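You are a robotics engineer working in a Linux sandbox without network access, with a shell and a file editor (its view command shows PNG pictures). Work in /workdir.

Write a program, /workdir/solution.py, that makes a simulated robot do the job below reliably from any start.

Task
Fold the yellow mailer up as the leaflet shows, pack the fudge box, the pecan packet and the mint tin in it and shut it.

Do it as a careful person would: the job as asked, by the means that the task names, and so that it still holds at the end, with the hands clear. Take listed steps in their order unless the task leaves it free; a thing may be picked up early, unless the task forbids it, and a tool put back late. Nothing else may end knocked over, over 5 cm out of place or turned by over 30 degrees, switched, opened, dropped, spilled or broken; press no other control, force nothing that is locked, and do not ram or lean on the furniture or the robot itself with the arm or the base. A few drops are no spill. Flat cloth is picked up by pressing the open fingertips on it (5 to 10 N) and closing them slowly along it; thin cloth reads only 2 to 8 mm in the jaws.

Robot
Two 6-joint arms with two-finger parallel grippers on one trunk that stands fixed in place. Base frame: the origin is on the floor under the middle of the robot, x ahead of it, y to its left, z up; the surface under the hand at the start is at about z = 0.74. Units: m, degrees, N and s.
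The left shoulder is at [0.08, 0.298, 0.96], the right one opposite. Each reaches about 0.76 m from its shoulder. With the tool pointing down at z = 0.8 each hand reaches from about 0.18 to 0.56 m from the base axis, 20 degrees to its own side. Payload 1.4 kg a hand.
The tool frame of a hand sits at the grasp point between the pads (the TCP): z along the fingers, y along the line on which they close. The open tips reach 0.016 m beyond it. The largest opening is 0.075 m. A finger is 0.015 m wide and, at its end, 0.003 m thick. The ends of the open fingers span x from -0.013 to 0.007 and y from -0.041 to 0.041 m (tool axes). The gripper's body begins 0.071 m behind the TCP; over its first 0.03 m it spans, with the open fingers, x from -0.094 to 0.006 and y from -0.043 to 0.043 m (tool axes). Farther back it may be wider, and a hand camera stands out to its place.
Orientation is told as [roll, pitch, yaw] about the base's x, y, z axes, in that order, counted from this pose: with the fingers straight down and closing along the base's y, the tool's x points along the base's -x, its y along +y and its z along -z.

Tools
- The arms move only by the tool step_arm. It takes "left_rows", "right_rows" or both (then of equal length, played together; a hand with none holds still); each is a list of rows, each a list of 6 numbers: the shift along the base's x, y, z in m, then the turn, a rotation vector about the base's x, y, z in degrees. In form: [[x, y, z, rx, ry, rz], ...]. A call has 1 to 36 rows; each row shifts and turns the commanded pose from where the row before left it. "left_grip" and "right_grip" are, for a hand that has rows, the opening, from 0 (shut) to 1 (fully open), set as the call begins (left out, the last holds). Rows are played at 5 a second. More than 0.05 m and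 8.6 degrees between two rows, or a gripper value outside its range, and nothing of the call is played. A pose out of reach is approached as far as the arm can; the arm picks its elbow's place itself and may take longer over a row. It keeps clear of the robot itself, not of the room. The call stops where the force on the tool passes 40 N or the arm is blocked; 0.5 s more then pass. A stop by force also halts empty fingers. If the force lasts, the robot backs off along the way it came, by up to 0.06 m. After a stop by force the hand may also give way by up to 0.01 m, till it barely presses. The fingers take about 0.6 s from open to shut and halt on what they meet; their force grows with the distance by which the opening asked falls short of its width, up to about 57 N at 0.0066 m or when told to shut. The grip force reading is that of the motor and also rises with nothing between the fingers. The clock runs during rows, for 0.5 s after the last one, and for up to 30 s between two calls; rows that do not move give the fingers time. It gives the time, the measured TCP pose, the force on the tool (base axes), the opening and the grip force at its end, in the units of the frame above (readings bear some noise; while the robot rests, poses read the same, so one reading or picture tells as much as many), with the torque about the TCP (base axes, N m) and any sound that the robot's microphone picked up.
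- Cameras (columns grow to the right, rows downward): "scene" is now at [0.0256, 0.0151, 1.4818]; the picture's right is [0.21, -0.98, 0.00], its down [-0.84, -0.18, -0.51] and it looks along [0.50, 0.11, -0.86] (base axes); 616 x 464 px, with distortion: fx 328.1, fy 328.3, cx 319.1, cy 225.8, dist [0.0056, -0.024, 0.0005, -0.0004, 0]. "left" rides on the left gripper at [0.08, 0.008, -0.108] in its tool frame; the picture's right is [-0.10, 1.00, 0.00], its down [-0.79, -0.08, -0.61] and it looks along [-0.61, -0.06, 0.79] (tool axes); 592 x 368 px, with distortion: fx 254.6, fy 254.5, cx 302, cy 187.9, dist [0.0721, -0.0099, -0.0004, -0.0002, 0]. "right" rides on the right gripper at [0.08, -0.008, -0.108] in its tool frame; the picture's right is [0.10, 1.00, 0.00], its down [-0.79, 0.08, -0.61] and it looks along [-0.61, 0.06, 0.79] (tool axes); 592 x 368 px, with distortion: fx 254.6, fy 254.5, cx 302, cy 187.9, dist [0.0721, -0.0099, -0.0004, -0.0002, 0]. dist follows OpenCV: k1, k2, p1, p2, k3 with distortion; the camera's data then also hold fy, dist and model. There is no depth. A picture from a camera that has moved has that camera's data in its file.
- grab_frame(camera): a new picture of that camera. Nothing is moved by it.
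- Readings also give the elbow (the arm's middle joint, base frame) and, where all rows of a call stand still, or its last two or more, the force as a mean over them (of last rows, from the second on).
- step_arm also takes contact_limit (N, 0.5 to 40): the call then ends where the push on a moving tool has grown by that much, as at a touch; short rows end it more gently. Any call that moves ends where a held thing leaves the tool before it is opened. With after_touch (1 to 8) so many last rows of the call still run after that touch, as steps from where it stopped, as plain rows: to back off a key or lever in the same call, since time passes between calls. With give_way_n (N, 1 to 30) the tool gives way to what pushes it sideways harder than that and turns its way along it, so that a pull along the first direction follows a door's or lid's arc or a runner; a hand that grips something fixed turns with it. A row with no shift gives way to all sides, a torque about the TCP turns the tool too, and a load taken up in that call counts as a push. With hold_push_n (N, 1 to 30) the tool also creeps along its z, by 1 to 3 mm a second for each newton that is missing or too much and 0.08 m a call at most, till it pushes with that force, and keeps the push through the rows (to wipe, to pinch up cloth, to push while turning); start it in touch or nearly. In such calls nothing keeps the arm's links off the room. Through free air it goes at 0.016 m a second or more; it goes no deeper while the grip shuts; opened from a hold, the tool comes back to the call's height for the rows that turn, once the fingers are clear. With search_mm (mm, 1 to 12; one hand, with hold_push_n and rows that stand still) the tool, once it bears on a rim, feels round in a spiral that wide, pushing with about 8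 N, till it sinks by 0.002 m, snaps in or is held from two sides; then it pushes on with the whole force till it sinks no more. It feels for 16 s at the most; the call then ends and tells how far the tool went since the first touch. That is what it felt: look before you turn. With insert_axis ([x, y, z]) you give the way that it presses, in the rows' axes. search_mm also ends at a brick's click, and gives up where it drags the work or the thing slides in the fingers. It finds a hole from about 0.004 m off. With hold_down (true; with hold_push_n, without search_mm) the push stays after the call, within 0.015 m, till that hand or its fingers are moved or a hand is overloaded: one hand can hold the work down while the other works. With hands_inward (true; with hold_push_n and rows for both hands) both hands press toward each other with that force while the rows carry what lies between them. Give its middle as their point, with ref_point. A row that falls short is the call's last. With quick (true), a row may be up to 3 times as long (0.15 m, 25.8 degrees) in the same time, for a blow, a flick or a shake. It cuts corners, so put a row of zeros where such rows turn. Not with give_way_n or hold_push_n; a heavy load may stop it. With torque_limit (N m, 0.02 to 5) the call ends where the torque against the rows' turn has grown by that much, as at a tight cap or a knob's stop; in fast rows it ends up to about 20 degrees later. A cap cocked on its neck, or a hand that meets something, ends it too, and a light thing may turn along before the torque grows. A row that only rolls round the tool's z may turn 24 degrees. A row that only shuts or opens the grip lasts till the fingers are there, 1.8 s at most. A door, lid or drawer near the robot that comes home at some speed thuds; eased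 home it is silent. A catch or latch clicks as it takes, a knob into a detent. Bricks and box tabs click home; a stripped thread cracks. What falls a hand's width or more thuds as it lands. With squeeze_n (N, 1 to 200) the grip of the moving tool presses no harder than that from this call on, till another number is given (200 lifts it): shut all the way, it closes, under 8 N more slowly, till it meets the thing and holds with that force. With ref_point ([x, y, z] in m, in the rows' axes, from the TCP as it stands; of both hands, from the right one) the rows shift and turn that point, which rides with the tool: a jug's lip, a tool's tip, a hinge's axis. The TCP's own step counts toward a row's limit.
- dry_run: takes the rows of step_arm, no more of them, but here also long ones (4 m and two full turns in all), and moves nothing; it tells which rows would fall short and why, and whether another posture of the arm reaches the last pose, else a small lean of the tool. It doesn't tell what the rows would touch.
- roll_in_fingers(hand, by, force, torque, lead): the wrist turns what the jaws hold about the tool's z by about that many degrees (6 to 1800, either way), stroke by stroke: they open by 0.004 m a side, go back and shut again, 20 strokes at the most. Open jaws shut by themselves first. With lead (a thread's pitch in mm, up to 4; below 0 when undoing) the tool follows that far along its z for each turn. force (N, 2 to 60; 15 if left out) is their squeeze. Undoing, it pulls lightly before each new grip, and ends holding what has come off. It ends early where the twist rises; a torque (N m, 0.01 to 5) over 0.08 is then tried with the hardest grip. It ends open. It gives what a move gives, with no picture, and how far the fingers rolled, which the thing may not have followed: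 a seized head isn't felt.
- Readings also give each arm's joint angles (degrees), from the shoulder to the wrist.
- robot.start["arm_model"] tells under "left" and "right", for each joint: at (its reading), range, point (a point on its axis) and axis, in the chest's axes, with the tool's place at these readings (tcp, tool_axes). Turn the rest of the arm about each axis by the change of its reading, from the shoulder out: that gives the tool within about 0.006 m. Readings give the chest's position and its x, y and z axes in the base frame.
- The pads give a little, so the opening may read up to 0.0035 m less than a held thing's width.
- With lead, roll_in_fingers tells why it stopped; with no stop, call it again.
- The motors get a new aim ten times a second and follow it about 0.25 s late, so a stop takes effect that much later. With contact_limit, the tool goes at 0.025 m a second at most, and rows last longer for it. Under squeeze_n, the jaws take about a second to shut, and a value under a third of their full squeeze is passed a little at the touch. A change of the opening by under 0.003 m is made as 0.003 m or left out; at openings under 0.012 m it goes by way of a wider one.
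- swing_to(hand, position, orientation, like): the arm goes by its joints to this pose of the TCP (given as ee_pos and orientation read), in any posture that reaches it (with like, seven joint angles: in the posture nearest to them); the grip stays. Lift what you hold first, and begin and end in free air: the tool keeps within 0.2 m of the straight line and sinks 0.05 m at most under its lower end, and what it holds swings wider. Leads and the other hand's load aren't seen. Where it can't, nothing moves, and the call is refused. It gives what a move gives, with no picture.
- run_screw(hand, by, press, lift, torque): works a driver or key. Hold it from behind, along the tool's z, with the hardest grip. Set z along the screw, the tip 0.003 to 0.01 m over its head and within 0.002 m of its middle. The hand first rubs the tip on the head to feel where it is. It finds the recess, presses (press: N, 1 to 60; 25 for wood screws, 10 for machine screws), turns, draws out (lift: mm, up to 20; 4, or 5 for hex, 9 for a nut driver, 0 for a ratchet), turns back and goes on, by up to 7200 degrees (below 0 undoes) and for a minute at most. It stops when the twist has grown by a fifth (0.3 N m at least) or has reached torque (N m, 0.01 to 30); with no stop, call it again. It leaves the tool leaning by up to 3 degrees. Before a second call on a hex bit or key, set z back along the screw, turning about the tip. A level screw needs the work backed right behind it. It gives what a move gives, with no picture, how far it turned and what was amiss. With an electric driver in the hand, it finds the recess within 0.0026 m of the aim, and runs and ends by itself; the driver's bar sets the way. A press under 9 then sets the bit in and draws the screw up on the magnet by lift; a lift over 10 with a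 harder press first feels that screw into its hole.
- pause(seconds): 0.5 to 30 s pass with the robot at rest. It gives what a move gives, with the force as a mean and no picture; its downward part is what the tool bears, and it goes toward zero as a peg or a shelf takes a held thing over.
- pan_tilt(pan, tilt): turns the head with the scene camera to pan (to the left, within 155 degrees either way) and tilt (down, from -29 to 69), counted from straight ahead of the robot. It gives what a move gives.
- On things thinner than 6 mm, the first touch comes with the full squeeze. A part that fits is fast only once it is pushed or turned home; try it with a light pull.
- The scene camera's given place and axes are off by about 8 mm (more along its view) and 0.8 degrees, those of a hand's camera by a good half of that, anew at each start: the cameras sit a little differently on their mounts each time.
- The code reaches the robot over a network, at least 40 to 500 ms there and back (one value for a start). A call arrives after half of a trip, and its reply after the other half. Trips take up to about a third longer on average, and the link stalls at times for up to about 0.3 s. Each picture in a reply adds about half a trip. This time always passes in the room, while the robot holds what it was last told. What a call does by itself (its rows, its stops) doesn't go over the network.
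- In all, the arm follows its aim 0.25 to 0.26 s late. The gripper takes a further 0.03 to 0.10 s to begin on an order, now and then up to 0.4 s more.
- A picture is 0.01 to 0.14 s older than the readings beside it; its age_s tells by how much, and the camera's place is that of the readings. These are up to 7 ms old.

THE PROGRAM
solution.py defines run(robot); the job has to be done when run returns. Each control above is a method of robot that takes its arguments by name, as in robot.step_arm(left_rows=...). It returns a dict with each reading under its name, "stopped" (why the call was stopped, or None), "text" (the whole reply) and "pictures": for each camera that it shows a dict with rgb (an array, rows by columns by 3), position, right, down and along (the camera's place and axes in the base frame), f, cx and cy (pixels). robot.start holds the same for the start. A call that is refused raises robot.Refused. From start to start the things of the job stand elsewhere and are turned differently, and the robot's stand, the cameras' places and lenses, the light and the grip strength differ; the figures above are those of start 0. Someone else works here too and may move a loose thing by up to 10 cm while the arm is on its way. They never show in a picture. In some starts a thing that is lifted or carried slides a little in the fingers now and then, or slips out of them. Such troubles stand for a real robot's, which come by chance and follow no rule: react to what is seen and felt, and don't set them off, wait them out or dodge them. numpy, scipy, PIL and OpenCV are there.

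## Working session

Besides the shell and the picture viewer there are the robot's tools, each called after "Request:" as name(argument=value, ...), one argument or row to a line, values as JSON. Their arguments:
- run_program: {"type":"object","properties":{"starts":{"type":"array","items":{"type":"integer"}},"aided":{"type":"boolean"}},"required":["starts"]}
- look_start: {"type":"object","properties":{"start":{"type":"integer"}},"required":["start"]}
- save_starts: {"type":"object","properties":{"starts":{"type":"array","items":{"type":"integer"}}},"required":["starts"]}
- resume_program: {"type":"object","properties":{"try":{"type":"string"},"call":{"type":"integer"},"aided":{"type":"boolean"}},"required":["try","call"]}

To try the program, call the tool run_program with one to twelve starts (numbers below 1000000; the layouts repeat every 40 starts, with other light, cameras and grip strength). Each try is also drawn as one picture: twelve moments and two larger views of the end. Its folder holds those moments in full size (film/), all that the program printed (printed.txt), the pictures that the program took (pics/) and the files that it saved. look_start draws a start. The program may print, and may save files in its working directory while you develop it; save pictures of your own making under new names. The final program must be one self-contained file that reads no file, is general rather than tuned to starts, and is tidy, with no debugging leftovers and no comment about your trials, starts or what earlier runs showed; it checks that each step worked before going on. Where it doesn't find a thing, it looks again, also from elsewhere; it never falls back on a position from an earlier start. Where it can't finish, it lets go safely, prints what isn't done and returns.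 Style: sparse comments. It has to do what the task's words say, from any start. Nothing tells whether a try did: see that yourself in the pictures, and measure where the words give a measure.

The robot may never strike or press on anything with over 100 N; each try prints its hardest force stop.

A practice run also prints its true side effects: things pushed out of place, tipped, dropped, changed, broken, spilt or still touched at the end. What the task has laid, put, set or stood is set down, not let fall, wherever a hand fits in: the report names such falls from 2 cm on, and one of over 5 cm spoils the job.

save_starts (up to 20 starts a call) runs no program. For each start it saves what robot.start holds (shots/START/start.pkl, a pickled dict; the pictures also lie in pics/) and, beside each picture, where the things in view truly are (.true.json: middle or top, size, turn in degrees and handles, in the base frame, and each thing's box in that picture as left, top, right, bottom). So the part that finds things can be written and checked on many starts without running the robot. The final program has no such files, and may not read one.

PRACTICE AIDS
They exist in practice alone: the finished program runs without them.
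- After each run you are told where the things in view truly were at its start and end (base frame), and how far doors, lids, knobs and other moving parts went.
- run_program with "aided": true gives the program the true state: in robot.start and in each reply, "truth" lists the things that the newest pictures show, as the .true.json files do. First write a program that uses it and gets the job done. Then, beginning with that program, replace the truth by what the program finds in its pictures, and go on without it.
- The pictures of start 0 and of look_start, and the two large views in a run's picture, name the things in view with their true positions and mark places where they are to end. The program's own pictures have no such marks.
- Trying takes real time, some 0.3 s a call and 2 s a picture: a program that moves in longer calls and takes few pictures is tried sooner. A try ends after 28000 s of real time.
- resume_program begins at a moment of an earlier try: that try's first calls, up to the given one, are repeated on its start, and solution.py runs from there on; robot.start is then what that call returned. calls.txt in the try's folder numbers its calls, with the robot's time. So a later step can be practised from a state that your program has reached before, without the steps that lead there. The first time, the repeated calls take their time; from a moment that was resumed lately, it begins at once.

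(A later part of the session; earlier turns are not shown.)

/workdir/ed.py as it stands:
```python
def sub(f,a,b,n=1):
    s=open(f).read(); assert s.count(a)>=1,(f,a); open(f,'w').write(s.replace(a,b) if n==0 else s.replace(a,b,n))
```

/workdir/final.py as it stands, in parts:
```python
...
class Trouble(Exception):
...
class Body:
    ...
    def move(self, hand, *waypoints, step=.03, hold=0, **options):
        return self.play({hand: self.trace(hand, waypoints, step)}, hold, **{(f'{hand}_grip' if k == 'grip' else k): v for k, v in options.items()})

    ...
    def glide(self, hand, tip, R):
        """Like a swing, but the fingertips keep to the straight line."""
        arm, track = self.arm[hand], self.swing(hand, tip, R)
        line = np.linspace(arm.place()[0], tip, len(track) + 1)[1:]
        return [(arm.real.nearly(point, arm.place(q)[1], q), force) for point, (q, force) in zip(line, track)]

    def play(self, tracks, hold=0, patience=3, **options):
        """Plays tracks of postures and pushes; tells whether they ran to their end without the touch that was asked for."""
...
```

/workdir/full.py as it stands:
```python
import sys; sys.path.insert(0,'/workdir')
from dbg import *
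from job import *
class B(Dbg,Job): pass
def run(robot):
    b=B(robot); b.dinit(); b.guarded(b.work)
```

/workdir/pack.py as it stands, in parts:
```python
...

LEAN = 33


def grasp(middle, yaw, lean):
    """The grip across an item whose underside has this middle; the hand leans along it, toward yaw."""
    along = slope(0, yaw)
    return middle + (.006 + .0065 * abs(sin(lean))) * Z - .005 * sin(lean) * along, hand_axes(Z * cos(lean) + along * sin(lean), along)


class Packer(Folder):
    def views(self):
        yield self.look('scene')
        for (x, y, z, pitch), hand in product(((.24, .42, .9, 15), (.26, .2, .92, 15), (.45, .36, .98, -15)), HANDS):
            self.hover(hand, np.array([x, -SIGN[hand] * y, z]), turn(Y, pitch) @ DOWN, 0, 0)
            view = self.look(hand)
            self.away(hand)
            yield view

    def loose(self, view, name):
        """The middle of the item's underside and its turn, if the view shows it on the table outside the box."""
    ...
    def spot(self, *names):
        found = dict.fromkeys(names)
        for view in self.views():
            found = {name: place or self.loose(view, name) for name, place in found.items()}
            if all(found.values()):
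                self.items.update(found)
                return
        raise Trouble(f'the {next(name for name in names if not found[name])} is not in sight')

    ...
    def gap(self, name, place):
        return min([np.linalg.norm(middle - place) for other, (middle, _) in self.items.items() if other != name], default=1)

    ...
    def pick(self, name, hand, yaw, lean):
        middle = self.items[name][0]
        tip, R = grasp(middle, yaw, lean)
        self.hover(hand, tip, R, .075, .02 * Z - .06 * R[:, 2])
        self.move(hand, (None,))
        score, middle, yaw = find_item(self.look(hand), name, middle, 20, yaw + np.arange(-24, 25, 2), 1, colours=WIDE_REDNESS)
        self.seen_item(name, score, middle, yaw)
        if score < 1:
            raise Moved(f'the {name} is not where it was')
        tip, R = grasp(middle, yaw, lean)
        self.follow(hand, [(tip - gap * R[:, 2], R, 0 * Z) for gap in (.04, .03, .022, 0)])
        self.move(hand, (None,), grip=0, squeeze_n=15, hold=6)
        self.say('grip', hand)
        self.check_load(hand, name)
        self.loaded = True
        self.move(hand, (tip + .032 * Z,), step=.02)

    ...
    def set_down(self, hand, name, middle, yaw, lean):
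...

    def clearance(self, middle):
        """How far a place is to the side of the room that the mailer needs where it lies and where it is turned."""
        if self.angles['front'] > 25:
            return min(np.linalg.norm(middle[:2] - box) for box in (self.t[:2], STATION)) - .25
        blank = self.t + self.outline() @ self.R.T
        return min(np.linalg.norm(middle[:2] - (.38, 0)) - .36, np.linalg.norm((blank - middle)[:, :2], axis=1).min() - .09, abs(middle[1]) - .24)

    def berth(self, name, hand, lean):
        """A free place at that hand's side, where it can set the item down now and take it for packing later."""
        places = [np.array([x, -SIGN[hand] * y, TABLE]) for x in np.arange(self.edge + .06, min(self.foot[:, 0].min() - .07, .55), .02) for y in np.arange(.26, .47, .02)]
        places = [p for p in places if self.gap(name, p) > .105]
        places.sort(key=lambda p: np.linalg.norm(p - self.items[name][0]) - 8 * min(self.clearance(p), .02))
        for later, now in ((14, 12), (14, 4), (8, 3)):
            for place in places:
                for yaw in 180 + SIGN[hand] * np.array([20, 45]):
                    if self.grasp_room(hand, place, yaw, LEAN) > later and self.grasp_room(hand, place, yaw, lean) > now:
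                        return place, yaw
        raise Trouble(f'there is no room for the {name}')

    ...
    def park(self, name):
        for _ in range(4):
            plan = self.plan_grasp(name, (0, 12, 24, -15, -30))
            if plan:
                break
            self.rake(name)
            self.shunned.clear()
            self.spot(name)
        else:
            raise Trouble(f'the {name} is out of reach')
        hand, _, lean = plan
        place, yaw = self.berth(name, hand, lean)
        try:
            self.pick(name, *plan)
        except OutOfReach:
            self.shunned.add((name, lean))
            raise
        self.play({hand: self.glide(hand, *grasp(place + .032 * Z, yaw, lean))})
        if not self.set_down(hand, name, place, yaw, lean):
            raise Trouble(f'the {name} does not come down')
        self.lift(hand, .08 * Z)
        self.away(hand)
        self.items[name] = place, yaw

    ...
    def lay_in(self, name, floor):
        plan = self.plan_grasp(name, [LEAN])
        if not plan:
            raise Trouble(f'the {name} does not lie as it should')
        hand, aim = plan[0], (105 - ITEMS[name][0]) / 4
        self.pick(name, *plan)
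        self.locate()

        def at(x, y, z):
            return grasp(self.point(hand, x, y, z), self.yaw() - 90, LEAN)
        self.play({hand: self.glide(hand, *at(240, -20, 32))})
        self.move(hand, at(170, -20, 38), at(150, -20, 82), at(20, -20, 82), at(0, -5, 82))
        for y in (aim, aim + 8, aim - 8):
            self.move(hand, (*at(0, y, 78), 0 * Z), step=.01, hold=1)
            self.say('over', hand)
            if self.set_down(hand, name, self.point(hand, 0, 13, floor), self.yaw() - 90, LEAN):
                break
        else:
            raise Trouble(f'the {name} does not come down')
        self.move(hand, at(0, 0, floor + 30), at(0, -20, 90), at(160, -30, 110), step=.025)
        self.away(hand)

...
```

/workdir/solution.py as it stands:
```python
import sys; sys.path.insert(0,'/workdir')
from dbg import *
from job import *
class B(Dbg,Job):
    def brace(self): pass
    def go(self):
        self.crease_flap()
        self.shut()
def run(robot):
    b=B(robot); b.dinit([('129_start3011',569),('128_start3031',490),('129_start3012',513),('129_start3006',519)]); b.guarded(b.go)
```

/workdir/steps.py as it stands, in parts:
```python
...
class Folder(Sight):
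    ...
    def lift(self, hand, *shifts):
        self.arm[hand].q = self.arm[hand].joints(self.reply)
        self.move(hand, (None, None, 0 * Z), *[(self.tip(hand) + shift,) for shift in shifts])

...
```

```bash
cd /workdir && python3 - <<'E'
from ed import sub
sub('pack.py',"""        found = dict.fromkeys(names)
        for view in self.views():
            found = {name: place or self.loose(view, name) for name, place in found.items()}
            if all(found.values()):
                self.items.update(found)
                return
""","""        \"\"\"Finds these items, and notes anew where the others show in the same views.\"\"\"
        found = dict.fromkeys([*names, *self.items])
        for view in self.views():
            found = {name: place or self.loose(view, name) for name, place in found.items()}
            if all(found[name] for name in names):
                self.items.update({name: place for name, place in found.items() if place})
                return
""")
sub('pack.py',"LEAN = 33\n","LEAN = 33\nCARRY = .042 * Z\n")
sub('pack.py',"self.move(hand, (tip + .032 * Z,), step=.02)","self.move(hand, (tip + CARRY,), step=.02)")
sub('pack.py',"""        places.sort(key=lambda p: np.linalg.norm(p - self.items[name][0]) - 8 * min(self.clearance(p), .02))
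""","""        here = self.items[name][0]
        places.sort(key=lambda p: np.linalg.norm(p - here) - 8 * min(self.clearance(p), .02) - 2 * min(.09, *[self.gap(name, on) for on in np.linspace(here, p, 8)]))
""")
sub('pack.py',"""        self.play({hand: self.glide(hand, *grasp(place + .032 * Z, yaw, lean))})
        if not self.set_down(hand, name, place, yaw, lean):
            raise Trouble(f'the {name} does not come down')
        self.lift(hand, .08 * Z)
""","""        if not self.bring(hand, name, place, yaw, lean):
            self.move(hand, (*grasp(place + CARRY, yaw, lean), 0 * Z), step=.01)
            self.bring(hand, name, self.items[name][0], plan[1], lean)
            raise Trouble(f'something is in the way of the {name}')
        self.lift(hand, .08 * Z)
""")
sub('pack.py',"""    def clearance(self, middle):""","""    def bring(self, hand, name, place, yaw, lean):
        self.play({hand: self.glide(hand, *grasp(place + CARRY, yaw, lean))})
        return self.set_down(hand, name, place, yaw, lean)

    def clearance(self, middle):""")
sub('pack.py',"""*at(240, -20, 32))})
        self.move(hand, at(170, -20, 38),""","""*at(240, -20, 40))})
        self.move(hand, at(170, -20, 40),""")
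E
cp full.py solution.py; SEEDS='[None]' timeout 500 python3 fake.py 13 2>&1 | tail -5
```

```text
13 None 772s cpu9 420 [ 0.43 -0.02 13.  ]; park fudg [0.51 0.36]; lead f; lead f; lead b
```

```bash
cd /workdir && (SEEDS='[None]' nohup python3 fake.py $(seq 0 39) > tmp/fake_all.txt 2>&1 &) ; cmp full.py solution.py
```

```text
(no output)
```

Request:
run_program(
  starts=[3015,3017,3018,3019,3020,3021,3022,3023,3024,3025,3026,3053],
  aided=true,
)

```text
start 3015: the program ran to its end; ended at 1219 s after 574 calls; force stops 0; side effects: none; picture: runs/133_start3015/film.png
truly, at the start (base frame, m): yellow mailer middle [0.391, 0.081, 0.741], turned -109.0 degrees; fudge box middle [0.444, 0.404, 0.749], turned -116.0 degrees; yellow mailer inside top [0.395, 0.08, 0.743], turned -109.0 degrees; pecan packet middle [0.596, 0.313, 0.748], turned 91.0 degrees; mint tin middle [0.407, -0.189, 0.748], turned 35.0 degrees; yellow mailer right front ear middle [0.274, 0.001, 0.741], turned to -0.0 degrees (shut 90.0, open 0.0); yellow mailer right outer wall middle [0.351, -0.038, 0.741], turned to -0.0 degrees (shut 90.0, open 0.0); yellow mailer right wall top middle [0.339, -0.072, 0.741], turned to 0.0 degrees (shut 90.0, open 0.0); yellow mailer left front ear middle [0.347, 0.216, 0.741], turned to -0.0 degrees (shut 90.0, open 0.0); yellow mailer right inner wall middle [0.328, -0.106, 0.741], turned to 0.0 degrees (shut 90.0, open 0.0); yellow mailer front wall middle [0.309, 0.109, 0.741], turned to 0.0 degrees (shut 90.0, open 0.0); yellow mailer right back ear middle [0.435, -0.054, 0.741], turned to 0.0 degrees (shut 90.0, open 0.0); yellow mailer left wall top middle [0.443, 0.235, 0.741], turned to 0.0 degrees (shut 90.0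, open 0.0); yellow mailer left outer wall middle [0.431, 0.201, 0.741], turned to -0.0 degrees (shut 90.0, open 0.0); yellow mailer left inner wall middle [0.454, 0.268, 0.741], turned to 0.0 degrees (shut 90.0, open 0.0); yellow mailer back wall middle [0.473, 0.053, 0.741], turned to -0.0 degrees (shut 90.0, open 0.0)
truly, at the end (base frame, m): yellow mailer middle [0.44, 0.013, 0.741], turned -86.0 degrees; pecan packet middle [0.438, 0.011, 0.769], turned 4.0 degrees
truly, parts that move: yellow mailer right front ear turns from 90 (shut) to 0 (open) degrees: -0 at the start, -6.5 to 149.3 on the way, 89.5 at the end; yellow mailer right outer wall turns from 90 (shut) to 0 (open) degrees: -0 at the start, -1 to 90.5 on the way, 89.6 at the end; yellow mailer right wall top turns from 90 (shut) to 0 (open) degrees: 0 at the start, -2.7 to 99.1 on the way, 92.6 at the end; yellow mailer left front ear turns from 90 (shut) to 0 (open) degrees: -0 at the start, -16.1 to 149 on the way, 89.5 at the end; yellow mailer right inner wall turns from 90 (shut) to 0 (open) degrees: 0 at the start, 0 to 111.4 on the way, 86.7 at the end; yellow mailer front wall turns from 90 (shut) to 0 (open) degrees: 0 at the start, -0.6 to 140.5 on the way, 89.3 at the end; yellow mailer right back ear turns from 90 (shut) to 0 (open) degrees: 0 at the start, -5.2 to 144.2 on the way, 89.5 at the end; yellow mailer left wall top turns from 90 (shut) to 0 (open) degrees: 0 at the start, -2.8 to 98.9 on the way, 92.2 at the end
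DIGEST
[47] 98s TROUBLE clear_table the mint tin is not in the fingers park>pick>check_load | M[0.391, 0.081, 0.741] y-109 t0 
[574] 1219s END 13:53:05 14:21:13 | M[0.44, 0.013, 0.741] y-86 t0

start 3017: the program ran to its end; ended at 927 s after 522 calls; force stops 0; side effects: none; picture: runs/133_start3017/film.png
truly, at the start (base frame, m): yellow mailer middle [0.423, 0.134, 0.741], turned 55.0 degrees; fudge box middle [0.287, 0.399, 0.749], turned 51.0 degrees; yellow mailer inside top [0.42, 0.137, 0.743], turned 55.0 degrees; pecan packet middle [0.479, 0.461, 0.748], turned -28.0 degrees; mint tin middle [0.343, -0.254, 0.748], turned 67.0 degrees; yellow mailer left inner wall middle [0.31, -0.027, 0.741], turned to 0.0 degrees (shut 90.0, open 0.0); yellow mailer left wall top middle [0.33, 0.002, 0.741], turned to 0.0 degrees (shut 90.0, open 0.0); yellow mailer left outer wall middle [0.351, 0.031, 0.741], turned to -0.0 degrees (shut 90.0, open 0.0); yellow mailer left back ear middle [0.288, 0.09, 0.741], turned to 0.0 degrees (shut 90.0, open 0.0); yellow mailer right lid wing middle [0.344, 0.32, 0.741], turned to 0.0 degrees (shut 90.0, open 0.0); yellow mailer left front ear middle [0.427, -0.008, 0.741], turned to -0.0 degrees (shut 90.0, open 0.0); yellow mailer left lid wing middle [0.222, 0.147, 0.741], turned to 0.0 degrees (shut 90.0, open 0.0); yellow mailer tuck flap middle [0.217, 0.28, 0.741], turned to -0.0 degrees (shut 90.0, open 0.0); yellow mailer lid middle [0.283, 0.233, 0.741], turned to -0.0 degrees (shut 90.0, open 0.0); yellow mailer right back ear middle [0.419, 0.276, 0.741], turned to 0.0 degrees (shut 90.0, open 0.0); yellow mailer back wall middle [0.352, 0.184, 0.741], turned to -0.0 degrees (shut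 90.0, open 0.0)
truly, at the end (base frame, m): yellow mailer middle [0.442, 0.005, 0.741], turned -87.0 degrees; pecan packet middle [0.441, 0.004, 0.769], turned 4.0 degrees
truly, parts that move: yellow mailer left inner wall turns from 90 (shut) to 0 (open) degrees: 0 at the start, -0.1 to 110.3 on the way, 87.9 at the end; yellow mailer left wall top turns from 90 (shut) to 0 (open) degrees: 0 at the start, -2.6 to 98.6 on the way, 91.4 at the end; yellow mailer left outer wall turns from 90 (shut) to 0 (open) degrees: -0 at the start, -1.3 to 90.4 on the way, 89.6 at the end; yellow mailer left back ear turns from 90 (shut) to 0 (open) degrees: 0 at the start, -15.4 to 144.6 on the way, 90 at the end; yellow mailer right lid wing turns from 90 (shut) to 0 (open) degrees: 0 at the start, -0.7 to 95.1 on the way, 89.1 at the end; yellow mailer left front ear turns from 90 (shut) to 0 (open) degrees: -0 at the start, -12.7 to 150.2 on the way, 89.5 at the end; yellow mailer left lid wing turns from 90 (shut) to 0 (open) degrees: 0 at the start, -0.4 to 98.5 on the way, 89.1 at the end; yellow mailer tuck flap turns from 90 (shut) to 0 (open) degrees: -0 at the start, -0 to 118.2 on the way, 88.1 at the end
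DIGEST
[522] 926s END 13:52:30 14:15:30 | M[0.442, 0.005, 0.741] y-87 t0

start 3018: the program ran to its end; ended at 1228 s after 553 calls; force stops 0; side effects: none; picture: runs/133_start3018/film.png
truly, at the start (base frame, m): yellow mailer middle [0.327, -0.004, 0.741], turned -119.0 degrees; fudge box middle [0.384, 0.444, 0.749], turned -22.0 degrees; yellow mailer inside top [0.331, -0.006, 0.743], turned -119.0 degrees; pecan packet middle [0.547, 0.346, 0.748], turned -24.0 degrees; mint tin middle [0.401, -0.345, 0.748], turned 93.0 degrees; yellow mailer right outer wall middle [0.267, -0.114, 0.741], turned to -0.0 degrees (shut 90.0, open 0.0); yellow mailer right front ear middle [0.198, -0.063, 0.741], turned to -0.0 degrees (shut 90.0, open 0.0); yellow mailer front wall middle [0.251, 0.038, 0.741], turned to 0.0 degrees (shut 90.0, open 0.0); yellow mailer right wall top middle [0.25, -0.146, 0.741], turned to 0.0 degrees (shut 90.0, open 0.0); yellow mailer right back ear middle [0.348, -0.144, 0.741], turned to 0.0 degrees (shut 90.0, open 0.0); yellow mailer right inner wall middle [0.233, -0.177, 0.741], turned to 0.0 degrees (shut 90.0, open 0.0); yellow mailer back wall middle [0.403, -0.045, 0.741], turned to -0.0 degrees (shut 90.0, open 0.0); yellow mailer left front ear middle [0.307, 0.137, 0.741], turned to -0.0 degrees (shut 90.0, open 0.0); yellow mailer left outer wall middle [0.387, 0.107, 0.741], turned to -0.0 degrees (shut 90.0, open 0.0); yellow mailer right lid wing middle [0.427, -0.179, 0.741], turned to 0.0 degrees (shut 90.0, open 0.0); yellow mailer lid middle [0.478, -0.086, 0.741], turned to -0.0 degrees (shut 90.0, open 0.0)
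truly, at the end (base frame, m): yellow mailer middle [0.437, -0.016, 0.741], turned -90.0 degrees; pecan packet middle [0.435, -0.02, 0.769], turned -1.0 degrees
truly, parts that move: yellow mailer right outer wall turns from 90 (shut) to 0 (open) degrees: -0 at the start, -0.8 to 90.5 on the way, 89.6 at the end; yellow mailer right front ear turns from 90 (shut) to 0 (open) degrees: -0 at the start, -15.5 to 150.6 on the way, 89.5 at the end; yellow mailer front wall turns from 90 (shut) to 0 (open) degrees: 0 at the start, -1.3 to 140.4 on the way, 89.3 at the end; yellow mailer right wall top turns from 90 (shut) to 0 (open) degrees: 0 at the start, -5.4 to 99.2 on the way, 92.7 at the end; yellow mailer right back ear turns from 90 (shut) to 0 (open) degrees: 0 at the start, -4.6 to 146.9 on the way, 89.5 at the end; yellow mailer right inner wall turns from 90 (shut) to 0 (open) degrees: 0 at the start, -0.9 to 111.5 on the way, 86.5 at the end; yellow mailer back wall turns from 90 (shut) to 0 (open) degrees: -0 at the start, -0.4 to 139.6 on the way, 91 at the end; yellow mailer left front ear turns from 90 (shut) to 0 (open) degrees: -0 at the start, -5.3 to 149.1 on the way, 89.5 at the end
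DIGEST
[553] 1228s END 13:52:34 14:21:19 | M[0.437, -0.016, 0.741] y-90 t0

start 3019: the program ran to its end; ended at 271 s after 152 calls; force stops 0; side effects: none; picture: runs/133_start3019/film.png
truly, at the start (base frame, m): yellow mailer middle [0.54, -0.058, 0.741], turned 119.0 degrees; fudge box middle [0.407, 0.368, 0.749], turned 127.0 degrees; yellow mailer inside top [0.536, -0.06, 0.743], turned 119.0 degrees; pecan packet middle [0.342, 0.258, 0.748], turned 10.0 degrees; mint tin middle [0.399, -0.381, 0.748], turned 41.0 degrees; yellow mailer tuck flap middle [0.318, -0.179, 0.741], turned to -0.0 degrees (shut 90.0, open 0.0); yellow mailer lid middle [0.389, -0.14, 0.741], turned to -0.0 degrees (shut 90.0, open 0.0); yellow mailer right lid wing middle [0.339, -0.047, 0.741], turned to 0.0 degrees (shut 90.0, open 0.0); yellow mailer back wall middle [0.464, -0.1, 0.741], turned to -0.0 degrees (shut 90.0, open 0.0); yellow mailer right back ear middle [0.411, 0.001, 0.741], turned to 0.0 degrees (shut 90.0, open 0.0); yellow mailer left lid wing middle [0.44, -0.233, 0.741], turned to 0.0 degrees (shut 90.0, open 0.0); yellow mailer right inner wall middle [0.445, 0.115, 0.741], turned to 0.0 degrees (shut 90.0, open 0.0); yellow mailer right wall top middle [0.462, 0.084, 0.741], turned to 0.0 degrees (shut 90.0, open 0.0); yellow mailer left back ear middle [0.52, -0.199, 0.741], turned to 0.0 degrees (shut 90.0, open 0.0); yellow mailer right outer wall middle [0.48, 0.052, 0.741], turned to -0.0 degrees (shut 90.0, open 0.0); yellow mailer left outer wall middle [0.6, -0.169, 0.741], turned to -0.0 degrees (shut 90.0, open 0.0)
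truly, at the end (base frame, m): yellow mailer middle [0.54, -0.058, 0.741], turned 119.0 degrees; fudge box middle [0.407, 0.368, 0.749], turned 127.0 degrees; yellow mailer inside top [0.536, -0.06, 0.743], turned 119.0 degrees; pecan packet middle [0.342, 0.258, 0.748], turned 10.0 degrees; mint tin middle [0.399, -0.381, 0.748], turned 41.0 degrees; yellow mailer tuck flap middle [0.318, -0.179, 0.741], turned to -0.0 degrees (shut 90.0, open 0.0); yellow mailer left lid wing middle [0.44, -0.233, 0.741], turned to 0.0 degrees (shut 90.0, open 0.0); yellow mailer lid middle [0.389, -0.14, 0.741], turned to -0.0 degrees (shut 90.0, open 0.0)
truly, parts that move: yellow mailer tuck flap turns from 90 (shut) to 0 (open) degrees: -0 at the start, -0 to -0 on the way, -0 at the end; yellow mailer lid turns from 90 (shut) to 0 (open) degrees: -0 at the start, -0 to -0 on the way, -0 at the end; yellow mailer right lid wing turns from 90 (shut) to 0 (open) degrees: 0 at the start, 0 to 0 on the way, 0 at the end; yellow mailer back wall turns from 90 (shut) to 0 (open) degrees: -0 at the start, -0 to -0 on the way, -0 at the end; yellow mailer right back ear turns from 90 (shut) to 0 (open) degrees: 0 at the start, 0 to 0 on the way, 0 at the end; yellow mailer left lid wing turns from 90 (shut) to 0 (open) degrees: 0 at the start, 0 to 0 on the way, 0 at the end; yellow mailer right inner wall turns from 90 (shut) to 0 (open) degrees: 0 at the start, 0 to 0 on the way, 0 at the end; yellow mailer right wall top turns from 90 (shut) to 0 (open) degrees: 0 at the start, 0 to 0 on the way, 0 at the end
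DIGEST
[57] 103s TROUBLE survey the left camera does not see the mailer  | M[0.54, -0.058, 0.741] y119 t0 
[76] 137s TROUBLE survey the left camera does not see the mailer  | M[0.54, -0.058, 0.741] y119 t0 
[95] 170s TROUBLE survey the left camera does not see the mailer  | M[0.54, -0.058, 0.741] y119 t0 
[114] 204s TROUBLE survey the left camera does not see the mailer  | M[0.54, -0.058, 0.741] y119 t0 
[133] 237s TROUBLE survey the left camera does not see the mailer  | M[0.54, -0.058, 0.741] y119 t0 
[152] 271s TROUBLE survey the left camera does not see the mailer  | M[0.54, -0.058, 0.741] y119 t0 
[152] FAILED Trouble('the left camera does not see the mailer')
[152] 271s END 13:53:02 13:58:10 | M[0.54, -0.058, 0.741] y119 t0

start 3020: the program ran to its end; ended at 1101 s after 509 calls; force stops 0; side effects: none; picture: runs/133_start3020/film.png
truly, at the start (base frame, m): yellow mailer middle [0.458, 0.163, 0.741], turned -161.0 degrees; fudge box middle [0.411, 0.481, 0.749], turned -149.0 degrees; yellow mailer inside top [0.46, 0.159, 0.743], turned -161.0 degrees; pecan packet middle [0.285, 0.364, 0.748], turned 79.0 degrees; mint tin middle [0.375, -0.236, 0.748], turned -43.0 degrees; yellow mailer right inner wall middle [0.272, 0.098, 0.741], turned to 0.0 degrees (shut 90.0, open 0.0); yellow mailer right wall top middle [0.305, 0.11, 0.741], turned to 0.0 degrees (shut 90.0, open 0.0); yellow mailer right back ear middle [0.378, 0.045, 0.741], turned to 0.0 degrees (shut 90.0, open 0.0); yellow mailer right outer wall middle [0.339, 0.122, 0.741], turned to -0.0 degrees (shut 90.0, open 0.0); yellow mailer right lid wing middle [0.414, -0.034, 0.741], turned to 0.0 degrees (shut 90.0, open 0.0); yellow mailer right front ear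 middle [0.323, 0.206, 0.741], turned to -0.0 degrees (shut 90.0, open 0.0); yellow mailer front wall middle [0.43, 0.244, 0.741], turned to 0.0 degrees (shut 90.0, open 0.0); yellow mailer back wall middle [0.486, 0.081, 0.741], turned to -0.0 degrees (shut 90.0, open 0.0); yellow mailer lid middle [0.514, 0.0, 0.741], turned to -0.0 degrees (shut 90.0, open 0.0); yellow mailer tuck flap middle [0.54, -0.076, 0.741], turned to -0.0 degrees (shut 90.0, open 0.0); yellow mailer left front ear middle [0.538, 0.28, 0.741], turned to -0.0 degrees (shut 90.0, open 0.0)
truly, at the end (base frame, m): yellow mailer middle [0.448, 0.013, 0.741], turned -86.0 degrees; pecan packet middle [0.455, 0.009, 0.769], turned 0.0 degrees
truly, parts that move: yellow mailer right inner wall turns from 90 (shut) to 0 (open) degrees: 0 at the start, 0 to 112.5 on the way, 86.6 at the end; yellow mailer right wall top turns from 90 (shut) to 0 (open) degrees: 0 at the start, -2.9 to 98.8 on the way, 92.5 at the end; yellow mailer right back ear turns from 90 (shut) to 0 (open) degrees: 0 at the start, -10.3 to 144.5 on the way, 89.5 at the end; yellow mailer right outer wall turns from 90 (shut) to 0 (open) degrees: -0 at the start, -2.4 to 90.5 on the way, 89.6 at the end; yellow mailer right lid wing turns from 90 (shut) to 0 (open) degrees: 0 at the start, -1.5 to 94.8 on the way, 89.1 at the end; yellow mailer right front ear turns from 90 (shut) to 0 (open) degrees: -0 at the start, -7.6 to 147.1 on the way, 89.5 at the end; yellow mailer front wall turns from 90 (shut) to 0 (open) degrees: 0 at the start, 0 to 140.9 on the way, 89.3 at the end; yellow mailer back wall turns from 90 (shut) to 0 (open) degrees: -0 at the start, -0.1 to 140.3 on the way, 91 at the end
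DIGEST
[509] 1100s END 13:52:04 14:18:22 | M[0.448, 0.013, 0.741] y-86 t0

start 3021: the program ran to its end; ended at 1161 s after 575 calls; force stops 1, the hardest at 40 N; side effects: none; picture: runs/133_start3021/film.png
truly, at the start (base frame, m): yellow mailer middle [0.441, 0.031, 0.741], turned -105.0 degrees; fudge box middle [0.411, 0.408, 0.749], turned 101.0 degrees; yellow mailer inside top [0.444, 0.03, 0.743], turned -105.0 degrees; pecan packet middle [0.609, 0.298, 0.748], turned 125.0 degrees; mint tin middle [0.5, -0.311, 0.748], turned 60.0 degrees; yellow mailer right front ear middle [0.328, -0.056, 0.741], turned to -0.0 degrees (shut 90.0, open 0.0); yellow mailer left front ear middle [0.389, 0.163, 0.741], turned to -0.0 degrees (shut 90.0, open 0.0); yellow mailer left inner wall middle [0.493, 0.221, 0.741], turned to 0.0 degrees (shut 90.0, open 0.0); yellow mailer left wall top middle [0.483, 0.187, 0.741], turned to 0.0 degrees (shut 90.0, open 0.0); yellow mailer front wall middle [0.357, 0.054, 0.741], turned to 0.0 degrees (shut 90.0, open 0.0); yellow mailer right outer wall middle [0.407, -0.09, 0.741], turned to -0.0 degrees (shut 90.0, open 0.0); yellow mailer right wall top middle [0.398, -0.125, 0.741], turned to 0.0 degrees (shut 90.0, open 0.0); yellow mailer left outer wall middle [0.474, 0.153, 0.741], turned to -0.0 degrees (shut 90.0, open 0.0); yellow mailer right inner wall middle [0.389, -0.159, 0.741], turned to 0.0 degrees (shut 90.0, open 0.0); yellow mailer right back ear middle [0.493, -0.101, 0.741], turned to 0.0 degrees (shut 90.0, open 0.0); yellow mailer left back ear middle [0.553, 0.118, 0.741], turned to 0.0 degrees (shut 90.0, open 0.0)
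truly, at the end (base frame, m): yellow mailer middle [0.449, 0.007, 0.741], turned -84.0 degrees; pecan packet middle [0.447, 0.006, 0.769], turned -174.0 degrees; mint tin middle [0.448, 0.01, 0.786], turned 7.0 degrees
truly, parts that move: yellow mailer right front ear turns from 90 (shut) to 0 (open) degrees: -0 at the start, -17 to 145.3 on the way, 89.5 at the end; yellow mailer left front ear turns from 90 (shut) to 0 (open) degrees: -0 at the start, -6.2 to 152.1 on the way, 89.5 at the end; yellow mailer left inner wall turns from 90 (shut) to 0 (open) degrees: 0 at the start, 0 to 111 on the way, 87.8 at the end; yellow mailer left wall top turns from 90 (shut) to 0 (open) degrees: 0 at the start, -3.6 to 98.8 on the way, 91.6 at the end; yellow mailer front wall turns from 90 (shut) to 0 (open) degrees: 0 at the start, -1.4 to 141.5 on the way, 89.3 at the end; yellow mailer right outer wall turns from 90 (shut) to 0 (open) degrees: -0 at the start, -0.7 to 90.4 on the way, 89.6 at the end; yellow mailer right wall top turns from 90 (shut) to 0 (open) degrees: 0 at the start, -3.6 to 99.2 on the way, 92.8 at the end; yellow mailer left outer wall turns from 90 (shut) to 0 (open) degrees: -0 at the start, -2.3 to 90.4 on the way, 89.6 at the end
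DIGEST
[355] 746s TROUBLE try_side stopped in row 4 (right hand): the force on the tool passed its limit at 40 N (the readings are from after the stop); the commanded pose is no
[361] 754s TROUBLE not locked right | M[0.415, 0.015, 0.741] y-86 t0 F=89 B=89 lfe=90 lbe=90 lo=89.7 lt=92.2 li=88.2 rt=56 ri=34 
[406] 837s TROUBLE pack stopped in row 14 (left hand): the held thing left the tool; the commanded pose is now the measured one lay_in>play | M[0.453, 0.004, 0.741] y-88 
[575] 1161s END 13:53:02 14:19:36 | M[0.449, 0.007, 0.741] y-84 t0

start 3022: the program ran to its end; ended at 1149 s after 538 calls; force stops 0; side effects: none; picture: runs/133_start3022/film.png
truly, at the start (base frame, m): yellow mailer middle [0.468, 0.041, 0.741], turned 73.0 degrees; fudge box middle [0.351, 0.493, 0.749], turned 165.0 degrees; yellow mailer inside top [0.464, 0.043, 0.743], turned 73.0 degrees; pecan packet middle [0.475, 0.373, 0.748], turned -1.0 degrees; mint tin middle [0.269, -0.122, 0.748], turned 152.0 degrees; yellow mailer left lid wing middle [0.273, -0.01, 0.741], turned to 0.0 degrees (shut 90.0, open 0.0); yellow mailer lid middle [0.303, 0.092, 0.741], turned to -0.0 degrees (shut 90.0, open 0.0); yellow mailer left back ear middle [0.353, -0.043, 0.741], turned to 0.0 degrees (shut 90.0, open 0.0); yellow mailer tuck flap middle [0.226, 0.115, 0.741], turned to -0.0 degrees (shut 90.0, open 0.0); yellow mailer back wall middle [0.385, 0.067, 0.741], turned to -0.0 degrees (shut 90.0, open 0.0); yellow mailer right lid wing middle [0.334, 0.193, 0.741], turned to 0.0 degrees (shut 90.0, open 0.0); yellow mailer left outer wall middle [0.431, -0.079, 0.741], turned to -0.0 degrees (shut 90.0, open 0.0); yellow mailer left wall top middle [0.42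, -0.113, 0.741], turned to 0.0 degrees (shut 90.0, open 0.0); yellow mailer left inner wall middle [0.41, -0.147, 0.741], turned to 0.0 degrees (shut 90.0, open 0.0); yellow mailer right back ear middle [0.419, 0.175, 0.741], turned to 0.0 degrees (shut 90.0, open 0.0); yellow mailer left front ear middle [0.516, -0.092, 0.741], turned to -0.0 degrees (shut 90.0, open 0.0)
truly, at the end (base frame, m): yellow mailer middle [0.446, -0.003, 0.741], turned -88.0 degrees; pecan packet middle [0.449, -0.005, 0.769], turned 3.0 degrees
truly, parts that move: yellow mailer left lid wing turns from 90 (shut) to 0 (open) degrees: 0 at the start, -0.6 to 98.6 on the way, 89.1 at the end; yellow mailer lid turns from 90 (shut) to 0 (open) degrees: -0 at the start, -1.9 to 91.5 on the way, 91.5 at the end; yellow mailer left back ear turns from 90 (shut) to 0 (open) degrees: 0 at the start, -4.9 to 142.3 on the way, 89.5 at the end; yellow mailer tuck flap turns from 90 (shut) to 0 (open) degrees: -0 at the start, -0 to 120.2 on the way, 88.1 at the end; yellow mailer back wall turns from 90 (shut) to 0 (open) degrees: -0 at the start, -0.1 to 139.8 on the way, 91.1 at the end; yellow mailer right lid wing turns from 90 (shut) to 0 (open) degrees: 0 at the start, -16 to 94.5 on the way, 89.1 at the end; yellow mailer left outer wall turns from 90 (shut) to 0 (open) degrees: -0 at the start, -0.1 to 90.5 on the way, 89.6 at the end; yellow mailer left wall top turns from 90 (shut) to 0 (open) degrees: 0 at the start, -3.2 to 98.1 on the way, 93 at the end
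DIGEST
[538] 1149s END 13:52:28 14:19:20 | M[0.446, -0.003, 0.741] y-88 t0

start 3023: the program ran to its end; ended at 1053 s after 573 calls; force stops 0; side effects: none; picture: runs/133_start3023/film.png
truly, at the start (base frame, m): yellow mailer middle [0.434, 0.005, 0.741], turned -94.0 degrees; fudge box middle [0.313, 0.367, 0.749], turned 44.0 degrees; yellow mailer inside top [0.438, 0.005, 0.743], turned -94.0 degrees; pecan packet middle [0.575, 0.275, 0.748], turned 125.0 degrees; mint tin middle [0.409, -0.323, 0.748], turned -47.0 degrees; yellow mailer left inner wall middle [0.447, 0.202, 0.741], turned to 0.0 degrees (shut 90.0, open 0.0); yellow mailer left wall top middle [0.445, 0.167, 0.741], turned to 0.0 degrees (shut 90.0, open 0.0); yellow mailer left front ear middle [0.357, 0.124, 0.741], turned to -0.0 degrees (shut 90.0, open 0.0); yellow mailer left outer wall middle [0.442, 0.131, 0.741], turned to -0.0 degrees (shut 90.0, open 0.0); yellow mailer left back ear middle [0.526, 0.113, 0.741], turned to 0.0 degrees (shut 90.0, open 0.0); yellow mailer front wall middle [0.348, 0.011, 0.741], turned to 0.0 degrees (shut 90.0, open 0.0); yellow mailer left lid wing middle [0.612, 0.1, 0.741], turned to 0.0 degrees (shut 90.0, open 0.0); yellow mailer right inner wall middle [0.421, -0.192, 0.741], turned to 0.0 degrees (shut 90.0, open 0.0); yellow mailer back wall middle [0.52, -0.001, 0.741], turned to -0.0 degrees (shut 90.0, open 0.0); yellow mailer right wall top middle [0.423, -0.156, 0.741], turned to 0.0 degrees (shut 90.0, open 0.0); yellow mailer right front ear middle [0.342, -0.103, 0.741], turned to -0.0 degrees (shut 90.0, open 0.0)
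truly, at the end (base frame, m): yellow mailer middle [0.439, 0.004, 0.741], turned -85.0 degrees; pecan packet middle [0.437, 0.004, 0.769], turned -175.0 degrees
truly, parts that move: yellow mailer left inner wall turns from 90 (shut) to 0 (open) degrees: 0 at the start, 0 to 109 on the way, 87 at the end; yellow mailer left wall top turns from 90 (shut) to 0 (open) degrees: 0 at the start, -4 to 99.1 on the way, 92.4 at the end; yellow mailer left front ear turns from 90 (shut) to 0 (open) degrees: -0 at the start, -6.8 to 151.8 on the way, 89.5 at the end; yellow mailer left outer wall turns from 90 (shut) to 0 (open) degrees: -0 at the start, -2.2 to 90.4 on the way, 89.6 at the end; yellow mailer left back ear turns from 90 (shut) to 0 (open) degrees: 0 at the start, -4.8 to 139.9 on the way, 89.5 at the end; yellow mailer front wall turns from 90 (shut) to 0 (open) degrees: 0 at the start, -0.7 to 141.5 on the way, 89.3 at the end; yellow mailer left lid wing turns from 90 (shut) to 0 (open) degrees: 0 at the start, 0 to 98.3 on the way, 89.1 at the end; yellow mailer right inner wall turns from 90 (shut) to 0 (open) degrees: 0 at the start, 0 to 110.9 on the way, 86.6 at the end
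DIGEST
[573] 1053s END 13:52:05 14:18:15 | M[0.439, 0.004, 0.741] y-85 t0

start 3024: the program ran to its end; ended at 1065 s after 575 calls; force stops 0; side effects: none; picture: runs/133_start3024/film.png
truly, at the start (base frame, m): yellow mailer middle [0.348, -0.051, 0.741], turned -104.0 degrees; fudge box middle [0.468, 0.293, 0.749], turned 37.0 degrees; yellow mailer inside top [0.352, -0.052, 0.743], turned -104.0 degrees; pecan packet middle [0.61, 0.172, 0.748], turned 67.0 degrees; mint tin middle [0.417, -0.289, 0.748], turned -164.0 degrees; yellow mailer right outer wall middle [0.319, -0.173, 0.741], turned to -0.0 degrees (shut 90.0, open 0.0); yellow mailer right back ear middle [0.404, -0.182, 0.741], turned to 0.0 degrees (shut 90.0, open 0.0); yellow mailer right wall top middle [0.31, -0.208, 0.741], turned to 0.0 degrees (shut 90.0, open 0.0); yellow mailer right inner wall middle [0.302, -0.243, 0.741], turned to 0.0 degrees (shut 90.0, open 0.0); yellow mailer right front ear middle [0.239, -0.142, 0.741], turned to -0.0 degrees (shut 90.0, open 0.0); yellow mailer back wall middle [0.433, -0.071, 0.741], turned to -0.0 degrees (shut 90.0, open 0.0); yellow mailer right lid wing middle [0.49, -0.194, 0.741], turned to 0.0 degrees (shut 90.0, open 0.0); yellow mailer left front ear middle [0.292, 0.08, 0.741], turned to -0.0 degrees (shut 90.0, open 0.0); yellow mailer left wall top middle [0.386, 0.106, 0.741], turned to 0.0 degrees (shut 90.0, open 0.0); yellow mailer left outer wall middle [0.378, 0.071, 0.741], turned to -0.0 degrees (shut 90.0, open 0.0); yellow mailer left inner wall middle [0.395, 0.141, 0.741], turned to 0.0 degrees (shut 90.0, open 0.0)
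truly, at the end (base frame, m): yellow mailer middle [0.446, -0.006, 0.741], turned -89.0 degrees; pecan packet middle [0.443, -0.007, 0.769], turned 180.0 degrees
truly, parts that move: yellow mailer right outer wall turns from 90 (shut) to 0 (open) degrees: -0 at the start, -2.9 to 90.4 on the way, 89.6 at the end; yellow mailer right back ear turns from 90 (shut) to 0 (open) degrees: 0 at the start, -4.8 to 145.6 on the way, 89.5 at the end; yellow mailer right wall top turns from 90 (shut) to 0 (open) degrees: 0 at the start, -3.1 to 98.8 on the way, 92.7 at the end; yellow mailer right inner wall turns from 90 (shut) to 0 (open) degrees: 0 at the start, 0 to 110.8 on the way, 86.5 at the end; yellow mailer right front ear turns from 90 (shut) to 0 (open) degrees: -0 at the start, -19 to 149.9 on the way, 89.5 at the end; yellow mailer back wall turns from 90 (shut) to 0 (open) degrees: -0 at the start, -0.1 to 139.7 on the way, 91 at the end; yellow mailer right lid wing turns from 90 (shut) to 0 (open) degrees: 0 at the start, 0 to 93.7 on the way, 89.1 at the end; yellow mailer left front ear turns from 90 (shut) to 0 (open) degrees: -0 at the start, -5.2 to 149.3 on the way, 89.5 at the end
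DIGEST
[575] 1065s END 13:53:04 14:17:48 | M[0.446, -0.006, 0.741] y-89 t0

start 3025: the program ran to its end; ended at 1093 s after 576 calls; force stops 0; side effects: none; picture: runs/133_start3025/film.png
truly, at the start (base frame, m): yellow mailer middle [0.452, -0.044, 0.741], turned -116.0 degrees; fudge box middle [0.579, 0.346, 0.749], turned 100.0 degrees; yellow mailer inside top [0.455, -0.046, 0.743], turned -116.0 degrees; pecan packet middle [0.707, 0.111, 0.748], turned -92.0 degrees; mint tin middle [0.705, -0.29, 0.748], turned 50.0 degrees; yellow mailer right wall top middle [0.38, -0.189, 0.741], turned to 0.0 degrees (shut 90.0, open 0.0); yellow mailer right outer wall middle [0.396, -0.157, 0.741], turned to -0.0 degrees (shut 90.0, open 0.0); yellow mailer right inner wall middle [0.364, -0.221, 0.741], turned to 0.0 degrees (shut 90.0, open 0.0); yellow mailer right front ear middle [0.325, -0.108, 0.741], turned to -0.0 degrees (shut 90.0, open 0.0); yellow mailer right back ear middle [0.477, -0.184, 0.741], turned to 0.0 degrees (shut 90.0, open 0.0); yellow mailer front wall middle [0.374, -0.006, 0.741], turned to 0.0 degrees (shut 90.0, open 0.0); yellow mailer left front ear middle [0.426, 0.095, 0.741], turned to -0.0 degrees (shut 90.0, open 0.0); yellow mailer back wall middle [0.529, -0.083, 0.741], turned to -0.0 degrees (shut 90.0, open 0.0); yellow mailer right lid wing middle [0.558, -0.216, 0.741], turned to 0.0 degrees (shut 90.0, open 0.0); yellow mailer left outer wall middle [0.508, 0.068, 0.741], turned to -0.0 degrees (shut 90.0, open 0.0); yellow mailer left wall top middle [0.524, 0.101, 0.741], turned to 0.0 degrees (shut 90.0, open 0.0)
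truly, at the end (base frame, m): yellow mailer middle [0.446, -0.004, 0.741], turned -86.0 degrees; pecan packet middle [0.455, -0.007, 0.769], turned -177.0 degrees
truly, parts that move: yellow mailer right wall top turns from 90 (shut) to 0 (open) degrees: 0 at the start, -3.8 to 99.2 on the way, 92.7 at the end; yellow mailer right outer wall turns from 90 (shut) to 0 (open) degrees: -0 at the start, -2.2 to 90.4 on the way, 89.6 at the end; yellow mailer right inner wall turns from 90 (shut) to 0 (open) degrees: 0 at the start, 0 to 107.4 on the way, 86.7 at the end; yellow mailer right front ear turns from 90 (shut) to 0 (open) degrees: -0 at the start, -4.4 to 150.5 on the way, 89.5 at the end; yellow mailer right back ear turns from 90 (shut) to 0 (open) degrees: 0 at the start, -4.8 to 143.6 on the way, 89.5 at the end; yellow mailer front wall turns from 90 (shut) to 0 (open) degrees: 0 at the start, -0.4 to 139.7 on the way, 89.3 at the end; yellow mailer left front ear turns from 90 (shut) to 0 (open) degrees: -0 at the start, -14.4 to 146.7 on the way, 89.5 at the end; yellow mailer back wall turns from 90 (shut) to 0 (open) degrees: -0 at the start, -0.4 to 139.9 on the way, 91 at the end
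DIGEST
[196] see q0.97 err(-2.4,-6.9,-1.0) 
[576] 1092s END 13:52:04 14:18:25 | M[0.446, -0.004, 0.741] y-86 t0

start 3026: the program ran to its end; ended at 972 s after 542 calls; force stops 0; side effects: none; picture: runs/133_start3026/film.png
truly, at the start (base frame, m): yellow mailer middle [0.459, 0.011, 0.741], turned -81.0 degrees; fudge box middle [0.357, 0.375, 0.749], turned 67.0 degrees; yellow mailer inside top [0.463, 0.012, 0.743], turned -81.0 degrees; pecan packet middle [0.597, 0.281, 0.748], turned 152.0 degrees; mint tin middle [0.531, -0.309, 0.748], turned 48.0 degrees; yellow mailer right front ear middle [0.393, -0.115, 0.741], turned to -0.0 degrees (shut 90.0, open 0.0); yellow mailer front wall middle [0.374, -0.003, 0.741], turned to 0.0 degrees (shut 90.0, open 0.0); yellow mailer left front ear middle [0.357, 0.11, 0.741], turned to -0.0 degrees (shut 90.0, open 0.0); yellow mailer right outer wall middle [0.479, -0.113, 0.741], turned to -0.0 degrees (shut 90.0, open 0.0); yellow mailer left wall top middle [0.433, 0.171, 0.741], turned to 0.0 degrees (shut 90.0, open 0.0); yellow mailer left outer wall middle [0.439, 0.135, 0.741], turned to -0.0 degrees (shut 90.0, open 0.0); yellow mailer left inner wall middle [0.428, 0.206, 0.741], turned to 0.0 degrees (shut 90.0, open 0.0); yellow mailer right wall top middle [0.485, -0.149, 0.741], turned to 0.0 degrees (shut 90.0, open 0.0); yellow mailer right inner wall middle [0.49, -0.184, 0.741], turned to 0.0 degrees (shut 90.0, open 0.0); yellow mailer right back ear middle [0.561, -0.088, 0.741], turned to 0.0 degrees (shut 90.0, open 0.0); yellow mailer left back ear middle [0.525, 0.137, 0.741], turned to 0.0 degrees (shut 90.0, open 0.0)
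truly, at the end (base frame, m): yellow mailer middle [0.434, -0.016, 0.741], turned -89.0 degrees; pecan packet middle [0.439, -0.019, 0.769], turned -180.0 degrees
truly, parts that move: yellow mailer right front ear turns from 90 (shut) to 0 (open) degrees: -0 at the start, -6.2 to 144.6 on the way, 89.5 at the end; yellow mailer front wall turns from 90 (shut) to 0 (open) degrees: 0 at the start, -0.6 to 141.4 on the way, 89.3 at the end; yellow mailer left front ear turns from 90 (shut) to 0 (open) degrees: -0 at the start, -17.8 to 144.9 on the way, 89.5 at the end; yellow mailer right outer wall turns from 90 (shut) to 0 (open) degrees: -0 at the start, -2.2 to 90.4 on the way, 89.6 at the end; yellow mailer left wall top turns from 90 (shut) to 0 (open) degrees: 0 at the start, -3.9 to 99.2 on the way, 92.7 at the end; yellow mailer left outer wall turns from 90 (shut) to 0 (open) degrees: -0 at the start, -0.8 to 90.4 on the way, 89.6 at the end; yellow mailer left inner wall turns from 90 (shut) to 0 (open) degrees: 0 at the start, 0 to 111.4 on the way, 86.7 at the end; yellow mailer right wall top turns from 90 (shut) to 0 (open) degrees: 0 at the start, -3.1 to 99.1 on the way, 90.7 at the end
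DIGEST
[47] 81s TROUBLE clear_table the mint tin is not in the fingers park>pick>check_load | M[0.459, 0.011, 0.741] y-81 t0 
[542] 972s END 13:52:04 14:16:18 | M[0.434, -0.016, 0.741] y-89 t0

start 3053: the program ran to its end; ended at 1102 s after 560 calls; force stops 0; side effects: none; picture: runs/133_start3053/film.png
truly, at the start (base frame, m): yellow mailer middle [0.433, -0.024, 0.741], turned -77.0 degrees; fudge box middle [0.474, 0.325, 0.749], turned 24.0 degrees; yellow mailer inside top [0.437, -0.023, 0.743], turned -77.0 degrees; pecan packet middle [0.586, 0.284, 0.748], turned 68.0 degrees; mint tin middle [0.445, -0.349, 0.748], turned 52.0 degrees; yellow mailer left inner wall middle [0.39, 0.168, 0.741], turned to 0.0 degrees (shut 90.0, open 0.0); yellow mailer left wall top middle [0.397, 0.134, 0.741], turned to 0.0 degrees (shut 90.0, open 0.0); yellow mailer front wall middle [0.349, -0.043, 0.741], turned to 0.0 degrees (shut 90.0, open 0.0); yellow mailer left outer wall middle [0.405, 0.099, 0.741], turned to -0.0 degrees (shut 90.0, open 0.0); yellow mailer left front ear middle [0.325, 0.068, 0.741], turned to -0.0 degrees (shut 90.0, open 0.0); yellow mailer right front ear middle [0.375, -0.154, 0.741], turned to -0.0 degrees (shut 90.0, open 0.0); yellow mailer left back ear middle [0.491, 0.105, 0.741], turned to 0.0 degrees (shut 90.0, open 0.0); yellow mailer right outer wall middle [0.461, -0.147, 0.741], turned to -0.0 degrees (shut 90.0, open 0.0); yellow mailer right wall top middle [0.469, -0.182, 0.741], turned to 0.0 degrees (shut 90.0, open 0.0); yellow mailer left lid wing middle [0.577, 0.117, 0.741], turned to 0.0 degrees (shut 90.0, open 0.0); yellow mailer right inner wall middle [0.476, -0.217, 0.741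], turned to 0.0 degrees (shut 90.0, open 0.0)
truly, at the end (base frame, m): yellow mailer middle [0.452, 0.0, 0.741], turned -85.0 degrees; pecan packet middle [0.46, -0.007, 0.769], turned -175.0 degrees
truly, parts that move: yellow mailer left inner wall turns from 90 (shut) to 0 (open) degrees: 0 at the start, -0.7 to 107.7 on the way, 86.9 at the end; yellow mailer left wall top turns from 90 (shut) to 0 (open) degrees: 0 at the start, -5.1 to 99.3 on the way, 92.4 at the end; yellow mailer front wall turns from 90 (shut) to 0 (open) degrees: 0 at the start, -0.8 to 140.9 on the way, 89.3 at the end; yellow mailer left outer wall turns from 90 (shut) to 0 (open) degrees: -0 at the start, -2.1 to 90.4 on the way, 89.6 at the end; yellow mailer left front ear turns from 90 (shut) to 0 (open) degrees: -0 at the start, -5.9 to 151.1 on the way, 89.5 at the end; yellow mailer right front ear turns from 90 (shut) to 0 (open) degrees: -0 at the start, -8 to 145.5 on the way, 89.5 at the end; yellow mailer left back ear turns from 90 (shut) to 0 (open) degrees: 0 at the start, -5.5 to 141.9 on the way, 89.5 at the end; yellow mailer right outer wall turns from 90 (shut) to 0 (open) degrees: -0 at the start, -0.3 to 90.4 on the way, 89.6 at the end
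DIGEST
[560] 1102s END 13:52:33 14:19:04 | M[0.452, 0.0, 0.741] y-85 t0
```

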